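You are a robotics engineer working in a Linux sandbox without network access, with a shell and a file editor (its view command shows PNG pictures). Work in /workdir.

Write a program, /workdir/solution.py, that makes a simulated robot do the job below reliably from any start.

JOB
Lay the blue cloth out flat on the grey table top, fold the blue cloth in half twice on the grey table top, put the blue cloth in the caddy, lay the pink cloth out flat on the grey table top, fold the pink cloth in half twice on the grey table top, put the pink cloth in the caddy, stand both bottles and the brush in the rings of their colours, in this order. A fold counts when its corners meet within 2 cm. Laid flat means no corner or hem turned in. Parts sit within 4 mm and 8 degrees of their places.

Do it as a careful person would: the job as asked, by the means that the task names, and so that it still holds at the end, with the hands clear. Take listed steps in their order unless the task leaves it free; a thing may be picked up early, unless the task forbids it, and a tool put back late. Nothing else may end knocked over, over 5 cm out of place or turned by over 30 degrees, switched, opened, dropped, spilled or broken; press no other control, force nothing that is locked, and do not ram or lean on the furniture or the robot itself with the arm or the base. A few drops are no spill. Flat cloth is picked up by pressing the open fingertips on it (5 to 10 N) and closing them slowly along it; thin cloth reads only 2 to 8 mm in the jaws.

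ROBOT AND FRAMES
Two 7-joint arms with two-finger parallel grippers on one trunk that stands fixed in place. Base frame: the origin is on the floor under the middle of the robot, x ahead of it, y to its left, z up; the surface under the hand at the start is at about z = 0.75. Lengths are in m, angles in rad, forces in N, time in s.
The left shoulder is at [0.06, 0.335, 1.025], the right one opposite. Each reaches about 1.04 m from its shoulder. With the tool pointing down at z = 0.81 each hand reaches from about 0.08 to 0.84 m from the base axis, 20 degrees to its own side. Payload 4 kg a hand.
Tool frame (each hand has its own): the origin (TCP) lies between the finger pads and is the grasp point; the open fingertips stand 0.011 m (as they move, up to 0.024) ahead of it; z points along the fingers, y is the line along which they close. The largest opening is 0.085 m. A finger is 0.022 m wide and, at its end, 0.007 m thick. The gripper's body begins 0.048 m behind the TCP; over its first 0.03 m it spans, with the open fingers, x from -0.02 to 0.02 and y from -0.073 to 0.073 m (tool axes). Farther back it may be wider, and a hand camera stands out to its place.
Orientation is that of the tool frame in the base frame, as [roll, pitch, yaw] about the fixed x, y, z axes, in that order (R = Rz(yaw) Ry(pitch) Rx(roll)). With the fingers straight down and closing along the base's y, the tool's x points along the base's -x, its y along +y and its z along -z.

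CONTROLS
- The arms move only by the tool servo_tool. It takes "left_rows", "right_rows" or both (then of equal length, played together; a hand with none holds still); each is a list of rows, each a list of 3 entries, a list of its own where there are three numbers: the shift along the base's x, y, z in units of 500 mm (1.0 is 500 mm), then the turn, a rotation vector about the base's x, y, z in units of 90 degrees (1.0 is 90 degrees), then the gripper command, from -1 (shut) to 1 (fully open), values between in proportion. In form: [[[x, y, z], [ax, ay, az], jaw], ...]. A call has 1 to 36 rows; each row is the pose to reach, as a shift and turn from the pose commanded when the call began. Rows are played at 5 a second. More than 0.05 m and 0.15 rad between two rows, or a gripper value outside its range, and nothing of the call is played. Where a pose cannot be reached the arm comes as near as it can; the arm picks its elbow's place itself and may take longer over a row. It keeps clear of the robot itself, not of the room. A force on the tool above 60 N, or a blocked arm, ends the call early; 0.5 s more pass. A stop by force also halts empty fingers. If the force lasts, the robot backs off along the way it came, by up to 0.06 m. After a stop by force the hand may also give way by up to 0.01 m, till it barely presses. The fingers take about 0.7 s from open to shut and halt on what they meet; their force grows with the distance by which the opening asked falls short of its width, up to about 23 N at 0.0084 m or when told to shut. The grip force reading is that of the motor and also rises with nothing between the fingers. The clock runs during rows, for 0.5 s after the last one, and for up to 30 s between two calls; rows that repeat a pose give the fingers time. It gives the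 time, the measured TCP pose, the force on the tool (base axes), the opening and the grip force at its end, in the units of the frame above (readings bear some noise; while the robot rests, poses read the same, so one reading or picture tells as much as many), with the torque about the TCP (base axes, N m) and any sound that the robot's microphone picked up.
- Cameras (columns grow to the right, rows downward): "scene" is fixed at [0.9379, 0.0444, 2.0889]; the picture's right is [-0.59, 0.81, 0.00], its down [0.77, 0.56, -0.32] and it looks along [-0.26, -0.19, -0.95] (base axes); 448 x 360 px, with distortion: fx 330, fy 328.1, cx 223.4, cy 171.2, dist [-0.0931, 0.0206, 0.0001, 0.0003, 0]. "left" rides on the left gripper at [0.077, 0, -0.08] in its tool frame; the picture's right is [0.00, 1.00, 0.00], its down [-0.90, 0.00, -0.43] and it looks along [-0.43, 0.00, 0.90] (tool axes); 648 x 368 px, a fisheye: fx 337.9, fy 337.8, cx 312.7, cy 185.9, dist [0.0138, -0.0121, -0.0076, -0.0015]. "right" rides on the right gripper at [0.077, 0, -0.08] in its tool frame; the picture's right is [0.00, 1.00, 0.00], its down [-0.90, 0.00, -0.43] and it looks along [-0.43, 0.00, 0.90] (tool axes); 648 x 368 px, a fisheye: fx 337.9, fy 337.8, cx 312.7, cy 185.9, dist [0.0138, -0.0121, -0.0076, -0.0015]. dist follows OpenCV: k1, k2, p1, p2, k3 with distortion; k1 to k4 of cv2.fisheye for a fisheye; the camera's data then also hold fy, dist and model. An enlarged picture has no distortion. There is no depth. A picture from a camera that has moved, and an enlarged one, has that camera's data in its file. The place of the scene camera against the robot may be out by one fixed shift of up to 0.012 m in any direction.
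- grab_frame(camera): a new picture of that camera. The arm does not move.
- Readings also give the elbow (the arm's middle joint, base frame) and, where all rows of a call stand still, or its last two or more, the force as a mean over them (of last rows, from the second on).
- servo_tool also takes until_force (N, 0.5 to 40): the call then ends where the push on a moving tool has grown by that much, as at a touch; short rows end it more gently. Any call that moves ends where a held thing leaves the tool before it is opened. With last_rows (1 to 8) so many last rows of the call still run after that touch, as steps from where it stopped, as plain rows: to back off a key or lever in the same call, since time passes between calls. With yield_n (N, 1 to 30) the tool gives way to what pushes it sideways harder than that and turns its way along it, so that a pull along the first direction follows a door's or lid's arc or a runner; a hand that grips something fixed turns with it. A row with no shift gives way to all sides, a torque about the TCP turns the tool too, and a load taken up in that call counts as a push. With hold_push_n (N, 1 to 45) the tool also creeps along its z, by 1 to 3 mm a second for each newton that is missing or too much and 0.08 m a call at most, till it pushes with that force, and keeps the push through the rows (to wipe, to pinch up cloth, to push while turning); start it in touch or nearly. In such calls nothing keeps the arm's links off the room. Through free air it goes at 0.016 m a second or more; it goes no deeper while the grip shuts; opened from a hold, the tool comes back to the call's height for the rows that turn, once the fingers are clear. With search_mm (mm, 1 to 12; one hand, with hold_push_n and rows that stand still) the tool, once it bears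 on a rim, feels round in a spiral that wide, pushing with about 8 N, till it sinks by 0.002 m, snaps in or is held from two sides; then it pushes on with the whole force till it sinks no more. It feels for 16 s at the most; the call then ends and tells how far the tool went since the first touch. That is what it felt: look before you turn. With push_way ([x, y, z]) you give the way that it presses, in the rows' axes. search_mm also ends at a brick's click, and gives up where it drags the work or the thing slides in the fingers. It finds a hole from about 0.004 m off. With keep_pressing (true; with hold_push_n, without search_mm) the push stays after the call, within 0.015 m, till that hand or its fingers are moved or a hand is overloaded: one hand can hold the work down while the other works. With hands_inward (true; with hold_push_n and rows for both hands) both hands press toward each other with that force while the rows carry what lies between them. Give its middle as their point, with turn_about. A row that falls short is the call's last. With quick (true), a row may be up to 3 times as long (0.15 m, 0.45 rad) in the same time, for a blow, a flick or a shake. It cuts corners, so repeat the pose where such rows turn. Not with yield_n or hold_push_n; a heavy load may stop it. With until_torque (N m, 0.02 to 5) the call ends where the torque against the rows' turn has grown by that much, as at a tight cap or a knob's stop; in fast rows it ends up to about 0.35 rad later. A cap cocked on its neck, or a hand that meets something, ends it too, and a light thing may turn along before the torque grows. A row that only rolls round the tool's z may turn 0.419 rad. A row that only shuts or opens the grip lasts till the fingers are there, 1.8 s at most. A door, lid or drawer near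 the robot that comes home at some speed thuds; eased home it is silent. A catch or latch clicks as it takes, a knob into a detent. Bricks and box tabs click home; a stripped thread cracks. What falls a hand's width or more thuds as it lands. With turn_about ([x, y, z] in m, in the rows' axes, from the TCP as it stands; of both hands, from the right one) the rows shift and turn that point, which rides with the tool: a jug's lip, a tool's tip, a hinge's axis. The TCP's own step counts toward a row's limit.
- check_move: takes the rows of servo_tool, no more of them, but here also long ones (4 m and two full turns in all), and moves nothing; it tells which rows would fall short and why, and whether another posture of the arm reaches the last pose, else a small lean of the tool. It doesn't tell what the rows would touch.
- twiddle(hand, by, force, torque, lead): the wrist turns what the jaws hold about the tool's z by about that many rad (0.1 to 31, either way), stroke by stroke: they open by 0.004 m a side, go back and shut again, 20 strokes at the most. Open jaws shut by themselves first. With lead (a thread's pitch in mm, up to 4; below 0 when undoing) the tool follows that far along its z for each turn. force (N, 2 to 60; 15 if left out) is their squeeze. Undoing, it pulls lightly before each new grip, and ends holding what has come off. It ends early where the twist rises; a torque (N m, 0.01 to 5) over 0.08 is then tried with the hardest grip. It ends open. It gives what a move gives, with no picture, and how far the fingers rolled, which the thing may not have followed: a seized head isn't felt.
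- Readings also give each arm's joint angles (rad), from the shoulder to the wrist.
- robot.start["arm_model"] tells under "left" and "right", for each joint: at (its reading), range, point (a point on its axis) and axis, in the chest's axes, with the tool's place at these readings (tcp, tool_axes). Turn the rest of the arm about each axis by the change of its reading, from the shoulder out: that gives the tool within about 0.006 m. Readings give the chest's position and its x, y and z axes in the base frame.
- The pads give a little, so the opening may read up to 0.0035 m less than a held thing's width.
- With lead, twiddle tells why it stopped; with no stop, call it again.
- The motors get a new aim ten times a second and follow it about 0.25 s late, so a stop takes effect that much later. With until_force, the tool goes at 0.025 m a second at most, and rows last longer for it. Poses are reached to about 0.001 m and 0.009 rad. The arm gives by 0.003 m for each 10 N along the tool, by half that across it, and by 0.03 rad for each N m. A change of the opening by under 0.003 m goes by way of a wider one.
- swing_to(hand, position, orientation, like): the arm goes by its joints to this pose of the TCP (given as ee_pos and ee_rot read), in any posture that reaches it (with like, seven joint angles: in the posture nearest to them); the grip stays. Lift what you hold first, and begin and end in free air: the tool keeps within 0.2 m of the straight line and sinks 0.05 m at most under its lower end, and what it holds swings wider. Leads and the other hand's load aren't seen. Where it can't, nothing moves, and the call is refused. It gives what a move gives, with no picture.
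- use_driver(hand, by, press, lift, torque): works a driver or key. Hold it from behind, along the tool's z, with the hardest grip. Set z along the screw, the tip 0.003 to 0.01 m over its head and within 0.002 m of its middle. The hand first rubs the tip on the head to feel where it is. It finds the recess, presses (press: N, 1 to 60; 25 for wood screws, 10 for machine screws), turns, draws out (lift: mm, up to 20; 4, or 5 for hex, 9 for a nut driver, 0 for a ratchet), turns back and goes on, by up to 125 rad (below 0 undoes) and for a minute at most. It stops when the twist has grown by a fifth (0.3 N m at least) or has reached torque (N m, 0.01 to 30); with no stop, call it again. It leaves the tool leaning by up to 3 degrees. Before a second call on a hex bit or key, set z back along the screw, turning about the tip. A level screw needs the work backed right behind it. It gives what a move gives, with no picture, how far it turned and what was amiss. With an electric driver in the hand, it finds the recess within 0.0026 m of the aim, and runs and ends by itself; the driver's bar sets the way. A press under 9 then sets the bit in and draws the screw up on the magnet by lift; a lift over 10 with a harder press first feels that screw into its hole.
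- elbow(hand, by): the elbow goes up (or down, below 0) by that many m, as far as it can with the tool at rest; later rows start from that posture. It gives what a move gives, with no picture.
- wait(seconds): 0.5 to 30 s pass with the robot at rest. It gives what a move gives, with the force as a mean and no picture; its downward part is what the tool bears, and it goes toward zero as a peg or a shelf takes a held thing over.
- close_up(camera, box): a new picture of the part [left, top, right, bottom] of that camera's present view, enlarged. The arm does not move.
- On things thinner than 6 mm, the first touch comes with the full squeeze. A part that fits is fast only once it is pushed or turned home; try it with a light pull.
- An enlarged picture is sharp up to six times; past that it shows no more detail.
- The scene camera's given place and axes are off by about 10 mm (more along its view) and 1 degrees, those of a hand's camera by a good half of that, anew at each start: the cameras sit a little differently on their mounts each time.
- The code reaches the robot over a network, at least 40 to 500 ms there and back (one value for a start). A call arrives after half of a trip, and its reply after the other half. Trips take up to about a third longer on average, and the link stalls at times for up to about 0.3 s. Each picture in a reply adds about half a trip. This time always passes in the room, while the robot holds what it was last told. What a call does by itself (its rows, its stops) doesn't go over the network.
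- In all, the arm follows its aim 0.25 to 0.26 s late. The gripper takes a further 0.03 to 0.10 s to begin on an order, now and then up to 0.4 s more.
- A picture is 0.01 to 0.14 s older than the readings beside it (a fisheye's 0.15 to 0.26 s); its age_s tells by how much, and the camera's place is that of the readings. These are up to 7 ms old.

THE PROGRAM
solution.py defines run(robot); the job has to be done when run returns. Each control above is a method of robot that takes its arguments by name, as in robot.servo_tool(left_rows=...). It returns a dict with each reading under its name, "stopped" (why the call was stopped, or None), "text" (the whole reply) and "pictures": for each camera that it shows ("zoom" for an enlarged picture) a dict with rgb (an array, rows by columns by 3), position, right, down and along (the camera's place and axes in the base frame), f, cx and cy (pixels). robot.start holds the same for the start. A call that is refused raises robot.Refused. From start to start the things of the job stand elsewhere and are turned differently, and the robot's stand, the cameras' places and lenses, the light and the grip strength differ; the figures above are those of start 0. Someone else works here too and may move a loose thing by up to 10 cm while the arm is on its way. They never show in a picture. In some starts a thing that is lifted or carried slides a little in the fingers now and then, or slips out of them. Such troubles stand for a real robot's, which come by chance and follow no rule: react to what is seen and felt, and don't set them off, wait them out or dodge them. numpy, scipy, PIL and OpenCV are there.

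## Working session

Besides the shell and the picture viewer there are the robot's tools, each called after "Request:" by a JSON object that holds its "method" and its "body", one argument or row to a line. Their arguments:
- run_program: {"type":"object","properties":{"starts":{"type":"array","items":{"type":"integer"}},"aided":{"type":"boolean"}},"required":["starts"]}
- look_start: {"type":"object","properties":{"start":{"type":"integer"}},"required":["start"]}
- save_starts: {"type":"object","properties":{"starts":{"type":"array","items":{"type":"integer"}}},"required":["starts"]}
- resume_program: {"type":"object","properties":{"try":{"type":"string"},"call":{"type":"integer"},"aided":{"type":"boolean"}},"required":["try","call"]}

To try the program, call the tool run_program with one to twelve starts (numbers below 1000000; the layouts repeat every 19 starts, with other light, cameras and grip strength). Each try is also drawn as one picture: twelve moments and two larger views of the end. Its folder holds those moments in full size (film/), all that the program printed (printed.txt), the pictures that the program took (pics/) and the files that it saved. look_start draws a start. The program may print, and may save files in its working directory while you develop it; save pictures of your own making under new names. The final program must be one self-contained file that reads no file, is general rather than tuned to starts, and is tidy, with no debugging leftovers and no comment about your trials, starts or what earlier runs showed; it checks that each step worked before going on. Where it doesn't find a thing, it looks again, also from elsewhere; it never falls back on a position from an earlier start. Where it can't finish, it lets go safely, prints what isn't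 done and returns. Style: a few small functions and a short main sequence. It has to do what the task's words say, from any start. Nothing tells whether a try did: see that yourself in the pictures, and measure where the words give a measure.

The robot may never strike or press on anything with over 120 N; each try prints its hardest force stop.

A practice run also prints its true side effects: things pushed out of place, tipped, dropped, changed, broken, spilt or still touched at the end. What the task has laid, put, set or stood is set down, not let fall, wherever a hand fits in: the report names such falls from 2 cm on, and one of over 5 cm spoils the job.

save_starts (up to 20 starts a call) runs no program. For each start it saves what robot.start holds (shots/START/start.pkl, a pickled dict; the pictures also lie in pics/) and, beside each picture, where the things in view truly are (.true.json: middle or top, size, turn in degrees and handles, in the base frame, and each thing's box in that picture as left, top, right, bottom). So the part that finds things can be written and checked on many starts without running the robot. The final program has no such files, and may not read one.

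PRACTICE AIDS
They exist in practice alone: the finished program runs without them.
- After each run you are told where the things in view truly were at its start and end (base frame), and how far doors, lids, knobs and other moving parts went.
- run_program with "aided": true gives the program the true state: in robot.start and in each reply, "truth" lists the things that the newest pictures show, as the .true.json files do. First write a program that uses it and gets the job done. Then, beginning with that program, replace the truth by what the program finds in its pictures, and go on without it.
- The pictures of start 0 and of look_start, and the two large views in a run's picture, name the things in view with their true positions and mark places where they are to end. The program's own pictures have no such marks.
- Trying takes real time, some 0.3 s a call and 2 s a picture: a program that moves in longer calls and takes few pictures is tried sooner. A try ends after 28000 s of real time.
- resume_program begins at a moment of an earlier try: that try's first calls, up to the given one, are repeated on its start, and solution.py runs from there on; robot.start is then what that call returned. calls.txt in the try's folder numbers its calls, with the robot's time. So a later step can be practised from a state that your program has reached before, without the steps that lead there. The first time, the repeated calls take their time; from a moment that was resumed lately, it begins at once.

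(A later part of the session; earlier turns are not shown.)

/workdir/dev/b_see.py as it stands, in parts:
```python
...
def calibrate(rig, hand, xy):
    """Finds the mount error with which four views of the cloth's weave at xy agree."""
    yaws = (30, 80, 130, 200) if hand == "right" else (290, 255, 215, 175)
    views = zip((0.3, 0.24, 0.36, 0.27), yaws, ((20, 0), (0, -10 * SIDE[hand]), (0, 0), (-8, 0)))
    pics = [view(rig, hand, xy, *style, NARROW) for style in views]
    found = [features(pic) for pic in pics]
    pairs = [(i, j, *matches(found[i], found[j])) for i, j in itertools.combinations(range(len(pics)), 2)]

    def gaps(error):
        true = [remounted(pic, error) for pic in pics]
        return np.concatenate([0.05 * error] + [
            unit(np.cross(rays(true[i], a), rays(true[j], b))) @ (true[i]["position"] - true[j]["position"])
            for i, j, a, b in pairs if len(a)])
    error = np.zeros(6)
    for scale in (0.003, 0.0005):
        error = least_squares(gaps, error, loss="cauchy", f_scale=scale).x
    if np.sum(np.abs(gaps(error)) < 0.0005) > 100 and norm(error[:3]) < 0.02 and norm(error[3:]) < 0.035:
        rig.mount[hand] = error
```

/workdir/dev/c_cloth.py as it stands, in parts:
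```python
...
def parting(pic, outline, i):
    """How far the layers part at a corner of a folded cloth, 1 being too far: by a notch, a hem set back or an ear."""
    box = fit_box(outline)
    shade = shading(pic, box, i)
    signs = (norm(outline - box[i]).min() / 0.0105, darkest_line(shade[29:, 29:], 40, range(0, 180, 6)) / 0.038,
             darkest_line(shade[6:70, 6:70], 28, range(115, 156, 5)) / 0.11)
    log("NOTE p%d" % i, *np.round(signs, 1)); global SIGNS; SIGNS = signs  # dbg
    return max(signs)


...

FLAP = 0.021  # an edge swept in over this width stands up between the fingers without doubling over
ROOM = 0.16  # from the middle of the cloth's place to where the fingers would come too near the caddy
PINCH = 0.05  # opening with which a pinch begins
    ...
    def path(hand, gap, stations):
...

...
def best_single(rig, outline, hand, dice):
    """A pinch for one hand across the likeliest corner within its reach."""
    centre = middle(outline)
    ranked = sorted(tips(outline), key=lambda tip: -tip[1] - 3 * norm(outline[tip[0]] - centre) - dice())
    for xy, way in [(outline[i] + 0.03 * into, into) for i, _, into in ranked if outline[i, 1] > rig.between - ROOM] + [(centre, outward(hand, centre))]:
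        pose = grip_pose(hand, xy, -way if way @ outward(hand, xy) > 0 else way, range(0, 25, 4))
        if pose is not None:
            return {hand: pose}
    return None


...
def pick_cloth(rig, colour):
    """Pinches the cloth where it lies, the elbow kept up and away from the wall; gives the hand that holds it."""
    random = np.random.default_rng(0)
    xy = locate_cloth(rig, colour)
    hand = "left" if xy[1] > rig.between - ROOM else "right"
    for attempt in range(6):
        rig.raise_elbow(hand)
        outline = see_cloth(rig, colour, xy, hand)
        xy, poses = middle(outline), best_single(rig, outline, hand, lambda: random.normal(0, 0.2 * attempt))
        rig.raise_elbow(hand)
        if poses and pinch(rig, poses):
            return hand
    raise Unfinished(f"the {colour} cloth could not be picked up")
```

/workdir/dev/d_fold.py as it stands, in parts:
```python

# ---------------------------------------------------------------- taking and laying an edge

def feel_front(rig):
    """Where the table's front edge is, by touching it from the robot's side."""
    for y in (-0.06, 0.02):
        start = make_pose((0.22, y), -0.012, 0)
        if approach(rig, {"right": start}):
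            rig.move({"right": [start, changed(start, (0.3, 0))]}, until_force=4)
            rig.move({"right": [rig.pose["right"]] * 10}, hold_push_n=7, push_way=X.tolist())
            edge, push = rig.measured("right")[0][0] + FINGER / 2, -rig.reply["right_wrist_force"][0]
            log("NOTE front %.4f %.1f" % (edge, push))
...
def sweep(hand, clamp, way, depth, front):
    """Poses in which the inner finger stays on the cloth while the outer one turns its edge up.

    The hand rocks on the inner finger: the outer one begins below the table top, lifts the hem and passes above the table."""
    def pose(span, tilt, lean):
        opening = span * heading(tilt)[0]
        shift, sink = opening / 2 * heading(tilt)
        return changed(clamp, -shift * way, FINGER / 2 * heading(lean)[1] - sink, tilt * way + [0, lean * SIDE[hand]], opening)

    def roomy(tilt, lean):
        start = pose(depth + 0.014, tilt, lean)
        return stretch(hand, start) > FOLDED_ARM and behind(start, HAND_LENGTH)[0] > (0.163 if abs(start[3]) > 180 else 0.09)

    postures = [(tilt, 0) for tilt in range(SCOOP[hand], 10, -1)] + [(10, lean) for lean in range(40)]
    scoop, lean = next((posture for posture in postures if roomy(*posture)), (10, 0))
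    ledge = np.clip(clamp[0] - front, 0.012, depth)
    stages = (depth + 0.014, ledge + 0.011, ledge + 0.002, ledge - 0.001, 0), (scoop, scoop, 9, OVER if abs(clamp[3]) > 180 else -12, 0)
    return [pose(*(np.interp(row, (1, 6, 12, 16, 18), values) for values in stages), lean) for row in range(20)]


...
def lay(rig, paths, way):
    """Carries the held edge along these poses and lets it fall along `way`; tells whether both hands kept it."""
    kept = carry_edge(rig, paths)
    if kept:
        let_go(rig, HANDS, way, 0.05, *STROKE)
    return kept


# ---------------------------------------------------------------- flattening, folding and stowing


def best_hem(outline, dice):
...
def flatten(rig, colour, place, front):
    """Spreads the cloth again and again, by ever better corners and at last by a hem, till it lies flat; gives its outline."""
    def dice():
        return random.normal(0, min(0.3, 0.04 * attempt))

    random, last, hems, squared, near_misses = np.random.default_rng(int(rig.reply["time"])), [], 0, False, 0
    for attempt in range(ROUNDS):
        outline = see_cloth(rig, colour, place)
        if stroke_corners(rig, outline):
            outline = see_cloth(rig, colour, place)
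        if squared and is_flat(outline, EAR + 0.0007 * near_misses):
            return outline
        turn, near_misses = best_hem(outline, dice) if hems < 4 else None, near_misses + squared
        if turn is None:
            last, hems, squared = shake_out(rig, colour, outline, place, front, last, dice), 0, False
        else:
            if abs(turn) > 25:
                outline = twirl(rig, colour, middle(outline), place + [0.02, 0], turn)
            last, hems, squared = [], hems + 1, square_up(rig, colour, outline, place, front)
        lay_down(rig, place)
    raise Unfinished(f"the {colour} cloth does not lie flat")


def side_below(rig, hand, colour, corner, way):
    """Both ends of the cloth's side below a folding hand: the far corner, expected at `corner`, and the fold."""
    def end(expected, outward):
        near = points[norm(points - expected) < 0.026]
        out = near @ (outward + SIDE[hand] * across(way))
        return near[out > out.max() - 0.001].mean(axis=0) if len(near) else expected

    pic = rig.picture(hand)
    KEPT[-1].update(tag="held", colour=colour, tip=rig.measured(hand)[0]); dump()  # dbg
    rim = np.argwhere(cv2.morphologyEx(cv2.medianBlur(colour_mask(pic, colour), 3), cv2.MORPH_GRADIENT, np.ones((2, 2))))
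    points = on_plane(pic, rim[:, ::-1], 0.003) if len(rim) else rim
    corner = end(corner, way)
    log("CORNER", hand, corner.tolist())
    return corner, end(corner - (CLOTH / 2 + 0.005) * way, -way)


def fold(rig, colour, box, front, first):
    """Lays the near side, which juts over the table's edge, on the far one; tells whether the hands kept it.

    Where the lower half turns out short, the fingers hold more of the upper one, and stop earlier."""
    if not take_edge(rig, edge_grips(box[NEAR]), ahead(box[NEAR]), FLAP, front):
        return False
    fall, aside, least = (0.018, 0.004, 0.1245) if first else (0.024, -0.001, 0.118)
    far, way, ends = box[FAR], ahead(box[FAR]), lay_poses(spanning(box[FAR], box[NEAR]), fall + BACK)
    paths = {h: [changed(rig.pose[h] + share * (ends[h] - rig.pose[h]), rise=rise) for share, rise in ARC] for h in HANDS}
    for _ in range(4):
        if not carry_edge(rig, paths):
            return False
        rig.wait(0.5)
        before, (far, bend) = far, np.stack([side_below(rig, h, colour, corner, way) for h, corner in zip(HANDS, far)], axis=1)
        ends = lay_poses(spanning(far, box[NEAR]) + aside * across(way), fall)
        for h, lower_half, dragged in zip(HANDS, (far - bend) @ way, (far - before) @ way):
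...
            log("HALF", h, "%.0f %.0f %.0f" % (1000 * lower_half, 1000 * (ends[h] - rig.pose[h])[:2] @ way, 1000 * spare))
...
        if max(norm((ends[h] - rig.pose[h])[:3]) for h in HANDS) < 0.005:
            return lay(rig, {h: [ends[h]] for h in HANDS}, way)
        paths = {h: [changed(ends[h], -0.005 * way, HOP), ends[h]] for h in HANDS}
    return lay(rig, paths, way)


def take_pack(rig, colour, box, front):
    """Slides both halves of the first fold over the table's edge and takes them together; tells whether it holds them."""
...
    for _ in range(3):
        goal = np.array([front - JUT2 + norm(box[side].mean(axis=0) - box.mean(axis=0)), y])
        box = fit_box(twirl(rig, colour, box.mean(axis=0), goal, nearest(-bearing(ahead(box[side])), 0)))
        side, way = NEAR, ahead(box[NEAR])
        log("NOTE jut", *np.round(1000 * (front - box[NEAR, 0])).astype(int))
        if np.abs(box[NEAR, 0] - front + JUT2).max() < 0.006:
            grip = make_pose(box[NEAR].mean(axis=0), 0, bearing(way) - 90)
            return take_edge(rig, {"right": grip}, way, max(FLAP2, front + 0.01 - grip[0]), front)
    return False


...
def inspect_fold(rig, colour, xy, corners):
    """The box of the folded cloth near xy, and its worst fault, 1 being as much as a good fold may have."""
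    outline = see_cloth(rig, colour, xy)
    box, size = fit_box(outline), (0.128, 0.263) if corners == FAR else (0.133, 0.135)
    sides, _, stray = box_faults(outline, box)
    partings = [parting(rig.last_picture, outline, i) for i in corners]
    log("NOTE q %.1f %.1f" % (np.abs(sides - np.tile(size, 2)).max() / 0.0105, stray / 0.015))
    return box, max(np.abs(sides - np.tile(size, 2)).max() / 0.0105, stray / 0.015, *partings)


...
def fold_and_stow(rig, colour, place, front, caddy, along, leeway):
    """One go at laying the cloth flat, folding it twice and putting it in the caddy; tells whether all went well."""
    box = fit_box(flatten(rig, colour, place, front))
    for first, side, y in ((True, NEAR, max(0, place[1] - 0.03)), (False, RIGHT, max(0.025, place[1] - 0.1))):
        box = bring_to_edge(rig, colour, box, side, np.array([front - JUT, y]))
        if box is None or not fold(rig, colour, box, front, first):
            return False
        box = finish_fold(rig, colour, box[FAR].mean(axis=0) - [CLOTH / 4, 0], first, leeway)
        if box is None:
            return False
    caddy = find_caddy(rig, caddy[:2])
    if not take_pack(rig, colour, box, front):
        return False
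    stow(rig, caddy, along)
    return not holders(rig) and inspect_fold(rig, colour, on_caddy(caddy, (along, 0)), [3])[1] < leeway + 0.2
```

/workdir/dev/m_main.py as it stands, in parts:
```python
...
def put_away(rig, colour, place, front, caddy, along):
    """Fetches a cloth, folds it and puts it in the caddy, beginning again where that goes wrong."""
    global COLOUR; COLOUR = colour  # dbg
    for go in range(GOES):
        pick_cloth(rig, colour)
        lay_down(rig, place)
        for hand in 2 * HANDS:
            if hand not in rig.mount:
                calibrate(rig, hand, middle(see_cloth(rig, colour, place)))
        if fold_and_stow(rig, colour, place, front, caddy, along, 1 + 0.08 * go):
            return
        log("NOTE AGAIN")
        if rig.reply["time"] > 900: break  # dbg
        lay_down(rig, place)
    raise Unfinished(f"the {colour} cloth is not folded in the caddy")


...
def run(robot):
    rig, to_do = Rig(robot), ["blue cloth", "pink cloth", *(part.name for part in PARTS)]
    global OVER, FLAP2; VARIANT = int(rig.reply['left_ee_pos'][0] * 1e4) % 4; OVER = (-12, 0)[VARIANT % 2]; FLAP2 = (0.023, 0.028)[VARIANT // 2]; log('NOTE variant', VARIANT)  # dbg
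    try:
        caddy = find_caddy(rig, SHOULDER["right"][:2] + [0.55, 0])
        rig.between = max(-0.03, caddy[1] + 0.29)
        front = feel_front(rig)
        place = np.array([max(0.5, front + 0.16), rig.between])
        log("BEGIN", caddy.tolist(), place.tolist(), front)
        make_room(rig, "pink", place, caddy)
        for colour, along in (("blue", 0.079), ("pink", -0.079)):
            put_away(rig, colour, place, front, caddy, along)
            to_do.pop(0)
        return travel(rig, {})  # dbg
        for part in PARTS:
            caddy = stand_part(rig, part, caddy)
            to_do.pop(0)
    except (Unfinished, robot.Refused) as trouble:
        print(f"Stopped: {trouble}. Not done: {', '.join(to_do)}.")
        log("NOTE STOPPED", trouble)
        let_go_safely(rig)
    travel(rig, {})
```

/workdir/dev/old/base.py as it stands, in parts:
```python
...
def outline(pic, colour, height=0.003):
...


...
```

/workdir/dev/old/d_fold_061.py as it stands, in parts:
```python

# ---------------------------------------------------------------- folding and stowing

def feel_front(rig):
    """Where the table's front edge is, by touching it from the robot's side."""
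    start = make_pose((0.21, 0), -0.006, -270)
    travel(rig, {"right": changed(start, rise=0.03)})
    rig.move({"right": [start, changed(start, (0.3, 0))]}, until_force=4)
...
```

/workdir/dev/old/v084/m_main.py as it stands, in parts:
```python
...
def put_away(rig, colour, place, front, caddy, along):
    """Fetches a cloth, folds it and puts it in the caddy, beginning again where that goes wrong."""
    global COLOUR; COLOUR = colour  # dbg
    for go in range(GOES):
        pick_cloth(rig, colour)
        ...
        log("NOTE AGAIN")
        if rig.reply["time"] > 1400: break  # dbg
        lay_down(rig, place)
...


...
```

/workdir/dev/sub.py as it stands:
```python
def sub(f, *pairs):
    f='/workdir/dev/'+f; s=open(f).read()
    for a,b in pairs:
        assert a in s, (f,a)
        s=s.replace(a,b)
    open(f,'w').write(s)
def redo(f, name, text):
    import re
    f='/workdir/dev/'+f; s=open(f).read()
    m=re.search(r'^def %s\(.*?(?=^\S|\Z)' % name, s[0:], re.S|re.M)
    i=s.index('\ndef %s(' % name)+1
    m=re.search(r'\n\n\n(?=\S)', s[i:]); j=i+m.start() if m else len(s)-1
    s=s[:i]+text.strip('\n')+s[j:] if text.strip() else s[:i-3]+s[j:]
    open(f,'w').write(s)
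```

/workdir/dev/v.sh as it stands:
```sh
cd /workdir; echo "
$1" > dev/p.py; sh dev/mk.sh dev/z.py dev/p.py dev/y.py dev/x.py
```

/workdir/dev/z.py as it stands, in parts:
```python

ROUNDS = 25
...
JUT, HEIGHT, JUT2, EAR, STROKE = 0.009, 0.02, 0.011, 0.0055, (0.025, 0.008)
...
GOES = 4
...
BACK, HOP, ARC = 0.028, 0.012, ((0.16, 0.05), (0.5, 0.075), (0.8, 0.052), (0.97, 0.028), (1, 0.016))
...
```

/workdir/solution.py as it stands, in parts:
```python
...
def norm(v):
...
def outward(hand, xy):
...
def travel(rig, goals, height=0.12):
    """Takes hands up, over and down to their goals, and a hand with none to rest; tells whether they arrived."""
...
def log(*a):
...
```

```bash
cd /workdir; python3 - <<'EOF'
import sys; sys.path.insert(0,'dev')
from sub import *
sub('b_see.py',("norm(error[:3]) < 0.02 and norm(error[3:]) < 0.035","norm(error[:3]) < 0.035 and norm(error[3:]) < 0.05"))
sub('c_cloth.py',("/ 0.0105, darkest_line","/ 0.009, darkest_line"),
("FLAP = 0.021  # an edge swept in over this width stands up between the fingers without doubling over\n",""),
('''    for xy, way in [(outline[i] + 0.03 * into, into) for i, _, into in ranked if outline[i, 1] > rig.between - ROOM] + [(centre, outward(hand, centre))]:
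''','''    spots = [(outline[i] + 0.03 * into, into) for i, _, into in ranked if outline[i, 1] > rig.between - ROOM]
    for xy, way in [*spots, (centre, outward(hand, centre))]:
'''))
sub('d_fold.py',
("taking and laying an edge\n\n",'''taking and laying an edge

JUT = 0.009  # how far an edge juts over the table's front when it is taken
FLAP = 0.021  # an edge swept in over this width stands up between the fingers without doubling over
INSET = 0.016  # from a corner to the middle of the fingers
HOVER = 0.02  # height at which the fingers let an edge go
SCOOP = {"left": 20, "right": 28}  # greatest tilt with which a hand reaches under an edge


'''),
("HEIGHT","HOVER"),
("(0.163 if abs(start[3]) > 180 else 0.09)","0.163"),
("OVER if abs(clamp[3]) > 180 else -12","-12"),
("0.05, *STROKE)","opening=0.05, stroke=0.025, sink=0.008)"),
("range(ROUNDS)","range(25)"),
("    side, y = LEFT, box[:, 1].mean() + 0.03\n","    side, x = LEFT, front - JUT - 0.001\n"),
("np.array([front - JUT2 + norm(box[side].mean(axis=0) - box.mean(axis=0)), y])","np.array([x + norm(box[side].mean(axis=0) - box.mean(axis=0)), rig.between - 0.06])"),
("np.abs(box[NEAR, 0] - front + JUT2).max() < 0.006","np.abs(box[NEAR, 0] - x).max() < 0.0055"),
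("way, max(FLAP2, front + 0.01 - grip[0]), front)","way, FLAP + 0.001, front)"),
("(0.128, 0.263)","(0.129, 0.265)"),
("< leeway + 0.2","< leeway + 0.1"),
("def side_below(",'''# ---------------------------------------------------------------- folding and stowing

ARC = ((0.16, 0.05), (0.5, 0.075), (0.8, 0.052), (0.97, 0.028), (1, 0.016))  # share of the way, and rise, of a folding hand


def side_below('''),
("flattening, folding and stowing\n\n","flattening\n"),
("fall + BACK","fall + 0.028"),("-0.005 * way, HOP)","-0.005 * way, 0.012)"),
)
sub('m_main.py',("range(GOES)","range(6)"),("1 + 0.08 * go","1 + 0.05 * go"),("> 900: break","> 1400: break"),("        return travel(rig, {})  # dbg\n",""))
import re
s=open('dev/m_main.py').read(); s=re.sub(r'    global OVER.*\n','',s); open('dev/m_main.py','w').write(s)
open('dev/z.py','w').write('\n')
EOF
cat > dev/final.py <<'EOF'
import glob,re
s=''.join(open(f).read() for f in sorted(glob.glob('/workdir/dev/[a-m]_*.py')))
s=''.join(l for l in s.splitlines(True) if not (l.lstrip().startswith('log(') or l.rstrip().endswith('# dbg')))
open('/workdir/solution.py','w').write(s)
print(len(s.splitlines()),[ (i+1,len(l)) for i,l in enumerate(s.splitlines()) if len(l)>125])
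EOF
python3 dev/final.py; python3 -m pyflakes solution.py; python3 -c "import solution"; grep -n "log(\|dbg\|KEPT\|truth" solution.py; sed -n '/^# ---.*taking and laying/,/^# ---.*seeing bottles/p' solution.py
```

```text
1258 [(660, 126), (664, 127), (719, 129), (753, 127), (833, 127), (887, 127), (1004, 131), (1008, 130), (1091, 128), (1152, 126), (1175, 126)]
425:    light = np.log(cv2.remap(pic["rgb"], pixels, None, cv2.INTER_LINEAR).sum(axis=2) + 10.0)
# ---------------------------------------------------------------- taking and laying an edge

JUT = 0.009  # how far an edge juts over the table's front when it is taken
FLAP = 0.021  # an edge swept in over this width stands up between the fingers without doubling over
INSET = 0.016  # from a corner to the middle of the fingers
HOVER = 0.02  # height at which the fingers let an edge go
SCOOP = {"left": 20, "right": 28}  # greatest tilt with which a hand reaches under an edge


def feel_front(rig):
    """Where the table's front edge is, by touching it from the robot's side."""
    for y in (-0.06, 0.02):
        start = make_pose((0.22, y), -0.012, 0)
        if approach(rig, {"right": start}):
            rig.move({"right": [start, changed(start, (0.3, 0))]}, until_force=4)
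            rig.move({"right": [rig.pose["right"]] * 10}, hold_push_n=7, push_way=X.tolist())
            edge, push = rig.measured("right")[0][0] + FINGER / 2, -rig.reply["right_wrist_force"][0]
            rig.move({"right": [changed(rig.pose["right"], (-0.01, 0), rise) for rise in (0, 0.04)]})
            if push > 3:
                return edge
    raise Unfinished("the table's edge is not to be felt")


def ahead(corners):
    """The way across the edge between these corners, away from the robot."""
    return across(unit(corners[1] - corners[0]))


def spanning(goals, corners):
    """The two goals, drawn together or apart till the corners span them."""
    return goals.mean(axis=0) + (goals - goals.mean(axis=0)) * norm(corners[0] - corners[1]) / norm(goals[0] - goals[1])


def edge_grips(corners):
    """For each hand a pose on the edge between the corners, a little in from its own one."""
    way, gap = unit(corners[0] - corners[1]), norm(corners[0] - corners[1])
    lean = np.interp(gap, (0.13, 0.2), (10, 2))
    return {h: leaning(corner - INSET * SIDE[h] * way, nearest(bearing(way), 270 * SIDE[h], 180), SIDE[h] * way, lean)
            for h, corner in zip(HANDS, corners)}


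def sweep(hand, clamp, way, depth, front):
    """Poses in which the inner finger stays on the cloth while the outer one turns its edge up.

    The hand rocks on the inner finger: the outer one begins below the table top, lifts the hem and passes above the table."""
    def pose(span, tilt, lean):
        opening = span * heading(tilt)[0]
        shift, sink = opening / 2 * heading(tilt)
        return changed(clamp, -shift * way, FINGER / 2 * heading(lean)[1] - sink, tilt * way + [0, lean * SIDE[hand]], opening)

    def roomy(tilt, lean):
        start = pose(depth + 0.014, tilt, lean)
        return stretch(hand, start) > FOLDED_ARM and behind(start, HAND_LENGTH)[0] > 0.163

    postures = [(tilt, 0) for tilt in range(SCOOP[hand], 10, -1)] + [(10, lean) for lean in range(40)]
    scoop, lean = next((posture for posture in postures if roomy(*posture)), (10, 0))
    ledge = np.clip(clamp[0] - front, 0.012, depth)
    stages = (depth + 0.014, ledge + 0.011, ledge + 0.002, ledge - 0.001, 0), (scoop, scoop, 9, -12, 0)
    return [pose(*(np.interp(row, (1, 6, 12, 16, 18), values) for values in stages), lean) for row in range(20)]


def take_edge(rig, grips, way, depth, front):
    """Sweeps that much of an edge into the fingers, or a little more where it must; tells whether they hold it."""
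    for extra in (0, 0.004, 0.01):
        paths = {h: sweep(h, changed(grip, (depth + extra) * way), way, depth + extra, front) for h, grip in grips.items()}
        if not extra and not approach(rig, {h: path[0] for h, path in paths.items()}):
            break
        held = gather(rig, paths, 0.012 * way)
        grips = {h: grip for h, grip in grips.items() if h not in held}
        if not grips:
            return True
    return False


def lay_poses(goals, fall):
    """Where the hands must hold an edge that falls that far ahead of them, for its corners to land on the goals."""
    return {h: changed(grip, -fall * ahead(goals), HOVER) for h, grip in edge_grips(goals).items()}


def carry_edge(rig, paths):
    """Takes both hands along these poses; tells whether they kept the edge."""
    return rig.move({h: [reaching(h, pose) for pose in path] for h, path in paths.items()}, 0.12) and len(holders(rig)) == 2


def lay(rig, paths, way):
    """Carries the held edge along these poses and lets it fall along `way`; tells whether both hands kept it."""
    kept = carry_edge(rig, paths)
    if kept:
        let_go(rig, HANDS, way, opening=0.05, stroke=0.025, sink=0.008)
    return kept


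# ---------------------------------------------------------------- flattening

def best_hem(outline, dice):
    """The turn that brings the likeliest whole hem toward the robot, or None unless the cloth lies nearly open."""
    box = fit_box(outline)
    sides, gaps, _ = box_faults(outline, box)
    hems = []
    for i, bother in enumerate((0.012, 0.016, 0.012, 0)):
        ends = [i, (i + 1) % 4]
        bow = max(abs(depth_in(outline, xy)) for xy in np.linspace(*box[ends], 11)[2:-2])
        if abs(sides[i] - CLOTH) < 0.016 and gaps[ends].max() < 0.024 and bow < 0.006:
            hems.append((gaps[ends].sum() + abs(sides[i] - CLOTH) + bother + 0.03 * dice(), 90 - bearing(box[i] - box[ends[1]])))
    return nearest(min(hems)[1], 0) if hems and area(outline) > 0.75 * CLOTH ** 2 else None


def stroke_corner(rig, box, i, length, height):
    """Strokes a corner of the cloth outward and presses it down."""
    hand, way = HANDS[int(i < 2)], unit(unit(box[i] - box[i - 1]) + unit(box[i] - box[i - 3]))
    start, end = (reaching(hand, make_pose(box[i] - along * way, height, handy(hand, box[i], bearing(way) + 90)))
                  for along in (length, 0.003))
    if end[1] > rig.between - ROOM - 0.012 and approach(rig, {hand: start}):
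        rig.move({hand: [start, end]}, speed=0.05)
        rig.move({hand: [rig.pose[hand]] * 15}, hold_push_n=6)


def stroke_corners(rig, outline):
    """Strokes open the corners of an open cloth that are turned in; tells whether there were any."""
    box = fit_box(outline)
    sides, gaps, _ = box_faults(outline, box)
    turned = np.flatnonzero(((gaps > 0.01) | (ears(outline) > EAR)) & (gaps < 0.035) & (np.abs(sides - CLOTH).max() < 0.025))
    for i in turned:
        stroke_corner(rig, box, i, 0.025 + 2 * gaps[i], 0.003)
    return len(turned) > 0


def twirl(rig, colour, xy, goal, turn):
    """Presses the open fingertips on the cloth at xy, turns it and slides it to the goal; gives its outline then."""
    yaw = min(-80, bearing(outward("right", goal)) - 200 + abs(turn) / 2) - abs(turn) / 2
    drag(rig, {"right": [reaching("right", make_pose(spot, 0.003 - drawn_back(OPEN), yaw + angle / 2, opening=OPEN))
                         for spot, angle in ((xy, -turn), ((xy + goal) / 2, turn), (goal, turn))]})
    return see_cloth(rig, colour, goal)


def drag(rig, paths):
    """Presses lightly on the cloth at the first poses and draws it along the others."""
    if approach(rig, {h: path[0] for h, path in paths.items()}) and rig.move({h: path[:1] for h, path in paths.items()}, 0.05):
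        rig.move(paths, speed=0.05, hold_push_n=4)
        rig.move({h: [changed(rig.pose[h], rise=0.03)] for h in paths}, speed=0.1)


def ears(outline):
    box = fit_box(outline)
    return np.array([bluntness(outline, way) for way in unit(box - box.mean(axis=0))])


def is_flat(outline, ear):
    sides, gaps, stray = box_faults(outline, fit_box(outline))
    return np.abs(sides - CLOTH).max() < 0.011 and max(*gaps, stray) < 0.01 and ears(outline).max() < ear


def slide(rig, box, side, goal):
    """Presses the open fingertips on the cloth, turns that side toward the robot and slides its middle to the goal."""
    turn, pivot = nearest(90 - bearing(box[side[0]] - box[side[1]]), 0), box[NEAR].mean(axis=0) + 0.065 * ahead(box[NEAR])

    def turned(pose, angle):
        return np.r_[pivot + rotated(pose[:2] - pivot, angle), pose[2], pose[3] + angle, rotated(pose[4:6], angle), pose[6]]

    starts = {h: changed(grip, 0.065 * ahead(box[NEAR]), 0.003 - drawn_back(0.075), opening=0.075)
              for h, grip in edge_grips(box[NEAR]).items()}
    starts["right"][3] += 180 * (turn < -45)
    shift = goal - turned(make_pose(box[side].mean(axis=0), 0, 0), turn)[:2]
    early, shares = min(0, shift[0] + 0.02) * X[:2], np.linspace(0, 1, 2 + int(abs(turn) / 5))
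    paths = {h: [changed(turned(starts[h], share * turn), share * early) for share in shares] for h in HANDS}
    drag(rig, {h: [*path, changed(path[-1], shift - early)] for h, path in paths.items()})


def bring_to_edge(rig, colour, box, side, goal):
    """Slides the cloth till that side juts over the table's edge at the goal; gives its box then, or None.

    A jutting side droops and looks shorter than it is, so its place is reckoned from the far side."""
    width, depths = norm(box[side[0]] - box[side[1]]), norm(box[side] - box[np.subtract(side[::-1], 2)])
    for _ in range(3):
        slide(rig, box, side, goal)
        box, side = fit_box(see_cloth(rig, colour, goal + [depths.mean() / 2, 0])), NEAR
        hidden = depths - norm(box[NEAR] - box[FAR])
        if abs(norm(box[3] - box[0]) - width) > 0.015 or hidden.mean() > 0.02:
            break
        box[NEAR] -= np.clip(hidden.mean(), 0, 0.01) * ahead(box[NEAR])
        if np.abs(box[NEAR] - goal)[:, 0].max() < 0.0055:
            return box
    return None


def square_up(rig, colour, outline, place, front):
    """Lifts the cloth by its near hem and draws it onto the table over the front edge; tells whether that was done."""
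    stations = ((front + 0.1, 0.15, 0), (front + 0.12, 0.27, 0), (front - 0.05, 0.26, -20), (front - 0.05, 0.16, -20),
                (front + 0.1, 0.04, 0))
    missing = np.interp(box_faults(outline, fit_box(outline))[1][NEAR], (0.007, 0.025), (0, 0.025))
    box = bring_to_edge(rig, colour, fit_box(outline), NEAR, np.array([front - JUT, max(0, place[1] - 0.035)]))
    if box is None:
        return False
    corners = box[NEAR] + np.outer(missing * [-1, 1], Y[:2])
    ends = lay_poses(spanning(place + CLOTH / 2 * np.array([(1, 1), (1, -1)]), corners), FLAP)
    paths = {h: [*(changed(end, (x - end[0], 0), height - HOVER, (tip, 0)) for x, height, tip in stations), end]
             for h, end in ends.items()}
    return take_edge(rig, edge_grips(corners), ahead(corners), FLAP, front) and lay(rig, paths, X[:2])


def shake_out(rig, colour, outline, place, front, last, dice):
    """Spreads the cloth by its likeliest corners, first turning them abreast; gives the places where it let them go."""
    pairs = likely_pairs(outline, last, dice)
    if pairs and not pair_poses(rig, outline, pairs[0]):
        turn = nearest(90 - bearing(pairs[0][0] - pairs[0][1]), 0, 180)
        expected = place + [0.02, 0] + [rotated(tip - middle(outline), turn) for tip in pairs[0]]
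        outline = twirl(rig, colour, middle(outline), place + [0.02, 0], turn)
        pairs = sorted(likely_pairs(outline, [], dice), key=lambda pair: norm(pair - expected).sum())
    poses = next(filter(None, (pair_poses(rig, outline, pair) for pair in pairs)), best_single(rig, outline, "left", dice))
    if poses and len(pinch(rig, poses)) == 2:
        spread(rig, place, front)
        if not holders(rig):
            return np.array([rig.pose[h][:2] - [0.075, 0] for h in HANDS])
    return []


def flatten(rig, colour, place, front):
    """Spreads the cloth again and again, by ever better corners and at last by a hem, till it lies flat; gives its outline."""
    def dice():
        return random.normal(0, min(0.3, 0.04 * attempt))

    random, last, hems, squared, near_misses = np.random.default_rng(int(rig.reply["time"])), [], 0, False, 0
    for attempt in range(25):
        outline = see_cloth(rig, colour, place)
        if stroke_corners(rig, outline):
            outline = see_cloth(rig, colour, place)
        if squared and is_flat(outline, EAR + 0.0007 * near_misses):
            return outline
        turn, near_misses = best_hem(outline, dice) if hems < 4 else None, near_misses + squared
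        if turn is None:
            last, hems, squared = shake_out(rig, colour, outline, place, front, last, dice), 0, False
        else:
            if abs(turn) > 25:
                outline = twirl(rig, colour, middle(outline), place + [0.02, 0], turn)
            last, hems, squared = [], hems + 1, square_up(rig, colour, outline, place, front)
        lay_down(rig, place)
    raise Unfinished(f"the {colour} cloth does not lie flat")


# ---------------------------------------------------------------- folding and stowing

ARC = ((0.16, 0.05), (0.5, 0.075), (0.8, 0.052), (0.97, 0.028), (1, 0.016))  # share of the way, and rise, of a folding hand


def side_below(rig, hand, colour, corner, way):
    """Both ends of the cloth's side below a folding hand: the far corner, expected at `corner`, and the fold."""
    def end(expected, outward):
        near = points[norm(points - expected) < 0.026]
        out = near @ (outward + SIDE[hand] * across(way))
        return near[out > out.max() - 0.001].mean(axis=0) if len(near) else expected

    pic = rig.picture(hand)
    rim = np.argwhere(cv2.morphologyEx(cv2.medianBlur(colour_mask(pic, colour), 3), cv2.MORPH_GRADIENT, np.ones((2, 2))))
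    points = on_plane(pic, rim[:, ::-1], 0.003) if len(rim) else rim
    corner = end(corner, way)
    return corner, end(corner - (CLOTH / 2 + 0.005) * way, -way)


def fold(rig, colour, box, front, first):
    """Lays the near side, which juts over the table's edge, on the far one; tells whether the hands kept it.

    Where the lower half turns out short, the fingers hold more of the upper one, and stop earlier."""
    if not take_edge(rig, edge_grips(box[NEAR]), ahead(box[NEAR]), FLAP, front):
        return False
    fall, aside, least = (0.018, 0.004, 0.1245) if first else (0.024, -0.001, 0.118)
    far, way, ends = box[FAR], ahead(box[FAR]), lay_poses(spanning(box[FAR], box[NEAR]), fall + 0.028)
    paths = {h: [changed(rig.pose[h] + share * (ends[h] - rig.pose[h]), rise=rise) for share, rise in ARC] for h in HANDS}
    for _ in range(4):
        if not carry_edge(rig, paths):
            return False
        rig.wait(0.5)
        before, (far, bend) = far, np.stack([side_below(rig, h, colour, corner, way) for h, corner in zip(HANDS, far)], axis=1)
        ends = lay_poses(spanning(far, box[NEAR]) + aside * across(way), fall)
        for h, lower_half, dragged in zip(HANDS, (far - bend) @ way, (far - before) @ way):
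            spare = (ends[h] - rig.pose[h])[:2] @ way - max(0, 2 * (lower_half - least) - max(0, dragged) / 2)
            ends[h] = changed(ends[h], -max(0, spare) * way)
        if max(norm((ends[h] - rig.pose[h])[:3]) for h in HANDS) < 0.005:
            return lay(rig, {h: [ends[h]] for h in HANDS}, way)
        paths = {h: [changed(ends[h], -0.005 * way, 0.012), ends[h]] for h in HANDS}
    return lay(rig, paths, way)


def take_pack(rig, colour, box, front):
    """Slides both halves of the first fold over the table's edge and takes them together; tells whether it holds them."""
    side, x = LEFT, front - JUT - 0.001
    for _ in range(3):
        goal = np.array([x + norm(box[side].mean(axis=0) - box.mean(axis=0)), rig.between - 0.06])
        box = fit_box(twirl(rig, colour, box.mean(axis=0), goal, nearest(-bearing(ahead(box[side])), 0)))
        side, way = NEAR, ahead(box[NEAR])
        if np.abs(box[NEAR, 0] - x).max() < 0.0055:
            grip = make_pose(box[NEAR].mean(axis=0), 0, bearing(way) - 90)
            return take_edge(rig, {"right": grip}, way, FLAP + 0.001, front)
    return False


def stow(rig, caddy, along):
    """Turns the held cloth and draws it over the caddy's rim, to lie that far along the caddy."""
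    start = rig.pose["right"][:2] + [0.012, 0]
    stations = ((0.16, 0.06, 10), (0.06, 0.055, 15), (-0.03, 0.035, 20), (-0.047, 0.014, 20))
    path = [*(make_pose(start + [0.085, 0] - 0.085 * heading(turn), 0.055, turn - 90) for turn in range(0, 91, 10)),
            *(make_pose(on_caddy(caddy, (along, side)), height, caddy[2], (0, tip)) for side, height, tip in stations)]
    if rig.move({"right": [reaching("right", pose) for pose in path]}, speed=0.1):
        pose = changed(rig.pose["right"], (0, -0.006), opening=0.026)
        rig.move({"right": [pose, pose, pose, changed(pose, (0, -0.009), 0.02), changed(pose, rise=0.06)]}, speed=0.05)


def inspect_fold(rig, colour, xy, corners):
    """The box of the folded cloth near xy, and its worst fault, 1 being as much as a good fold may have."""
    outline = see_cloth(rig, colour, xy)
    box, size = fit_box(outline), (0.129, 0.265) if corners == FAR else (0.133, 0.135)
    sides, _, stray = box_faults(outline, box)
    partings = [parting(rig.last_picture, outline, i) for i in corners]
    return box, max(np.abs(sides - np.tile(size, 2)).max() / 0.0105, stray / 0.015, *partings)


def finish_fold(rig, colour, xy, first, leeway):
    """Strokes the corners of a fresh fold flat; gives the cloth's box if they then meet, else None."""
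    corners = FAR if first else [1]
    box, fault = inspect_fold(rig, colour, xy, corners)
    for _ in range(2 if fault < 3 else 0):
        for i in corners:
            stroke_corner(rig, box, i, 0.04, 0.007 if first else 0.009)
        box, fault = inspect_fold(rig, colour, box.mean(axis=0), corners)
        if fault < leeway:
            return box
    return None


def fold_and_stow(rig, colour, place, front, caddy, along, leeway):
    """One go at laying the cloth flat, folding it twice and putting it in the caddy; tells whether all went well."""
    box = fit_box(flatten(rig, colour, place, front))
    for first, side, y in ((True, NEAR, max(0, place[1] - 0.03)), (False, RIGHT, max(0.025, place[1] - 0.1))):
        box = bring_to_edge(rig, colour, box, side, np.array([front - JUT, y]))
        if box is None or not fold(rig, colour, box, front, first):
            return False
        box = finish_fold(rig, colour, box[FAR].mean(axis=0) - [CLOTH / 4, 0], first, leeway)
        if box is None:
            return False
    caddy = find_caddy(rig, caddy[:2])
    if not take_pack(rig, colour, box, front):
        return False
    stow(rig, caddy, along)
    return not holders(rig) and inspect_fold(rig, colour, on_caddy(caddy, (along, 0)), [3])[1] < leeway + 0.1
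# ---------------------------------------------------------------- seeing bottles, brush and rings
python3.13: No module named pyflakes
```

```bash
cd /workdir && ls dev && cat dev/mk.sh && cat dev/final.py && grep -n "EAR\b" dev/*.py | head -20
```

```text
a_core.py
all.py
b.sh
b_see.py
bb.sh
brief.py
c_cloth.py
cal.py
cb.py
cb2.py
chk.py
crn.py
d_fold.py
debug.py
e_parts.py
ears.py
f_stand.py
ferr.py
final.py
flats.py
held.py
hem.py
k.py
land.py
last.sh
lay.py
m_main.py
mk.sh
mont.py
obl.py
old
ortho.py
p.py
parts.sh
pick.py
pred.py
ps.py
raw.py
res.py
sheet.py
show.sh
stw.py
sub.py
tg.py
v.sh
ver.py
ver2.py
ver3.py
ver4.py
wid.py
x.py
x_blue.py
x_parts.py
x_rep.py
y.py
z.py
cd /workdir; cat dev/[a-h]_*.py "$@" dev/debug.py > solution.py; python3 -c "import solution"; rm -f log.txt; python3 -m pyflakes solution.py 2>/dev/null | grep -v redefinition
import glob,re
s=''.join(open(f).read() for f in sorted(glob.glob('/workdir/dev/[a-m]_*.py')))
s=''.join(l for l in s.splitlines(True) if not (l.lstrip().startswith('log(') or l.rstrip().endswith('# dbg')))
open('/workdir/solution.py','w').write(s)
print(len(s.splitlines()),[ (i+1,len(l)) for i,l in enumerate(s.splitlines()) if len(l)>125])
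dev/c_cloth.py:7:NEAR, FAR, RIGHT, LEFT = [3, 0], [2, 1], [0, 1], [2, 3]  # the sides of a box, the left hand's corner first
dev/c_cloth.py:104:    light = np.log(cv2.remap(pic["rgb"], pixels, None, cv2.INTER_LINEAR).sum(axis=2) + 10.0)
dev/d_fold.py:126:    turned = np.flatnonzero(((gaps > 0.01) | (ears(outline) > EAR)) & (gaps < 0.035) & (np.abs(sides - CLOTH).max() < 0.025))
dev/d_fold.py:161:    turn, pivot = nearest(90 - bearing(box[side[0]] - box[side[1]]), 0), box[NEAR].mean(axis=0) + 0.065 * ahead(box[NEAR])
dev/d_fold.py:166:    starts = {h: changed(grip, 0.065 * ahead(box[NEAR]), 0.003 - drawn_back(0.075), opening=0.075)
dev/d_fold.py:167:              for h, grip in edge_grips(box[NEAR]).items()}
dev/d_fold.py:182:        box, side = fit_box(see_cloth(rig, colour, goal + [depths.mean() / 2, 0])), NEAR
dev/d_fold.py:183:        hidden = depths - norm(box[NEAR] - box[FAR])
dev/d_fold.py:186:        box[NEAR] -= np.clip(hidden.mean(), 0, 0.01) * ahead(box[NEAR])
dev/d_fold.py:187:        log("NOTE jut", *np.round(1000 * (goal - box[NEAR])[:, 0]).astype(int), "hid %.0f" % (1000 * hidden.mean()))
dev/d_fold.py:188:        if np.abs(box[NEAR] - goal)[:, 0].max() < 0.0055:
dev/d_fold.py:197:    missing = np.interp(box_faults(outline, fit_box(outline))[1][NEAR], (0.007, 0.025), (0, 0.025))
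dev/d_fold.py:198:    box = bring_to_edge(rig, colour, fit_box(outline), NEAR, np.array([front - JUT, max(0, place[1] - 0.035)]))
dev/d_fold.py:202:    corners = box[NEAR] + np.outer(missing * [-1, 1], Y[:2])
dev/d_fold.py:235:        if squared and is_flat(outline, EAR + 0.0007 * near_misses):
dev/d_fold.py:273:    if not take_edge(rig, edge_grips(box[NEAR]), ahead(box[NEAR]), FLAP, front):
dev/d_fold.py:276:    far, way, ends = box[FAR], ahead(box[FAR]), lay_poses(spanning(box[FAR], box[NEAR]), fall + 0.028)
dev/d_fold.py:283:        ends = lay_poses(spanning(far, box[NEAR]) + aside * across(way), fall)
dev/d_fold.py:300:        side, way = NEAR, ahead(box[NEAR])
dev/d_fold.py:301:        log("NOTE jut", *np.round(1000 * (front - box[NEAR, 0])).astype(int))
```

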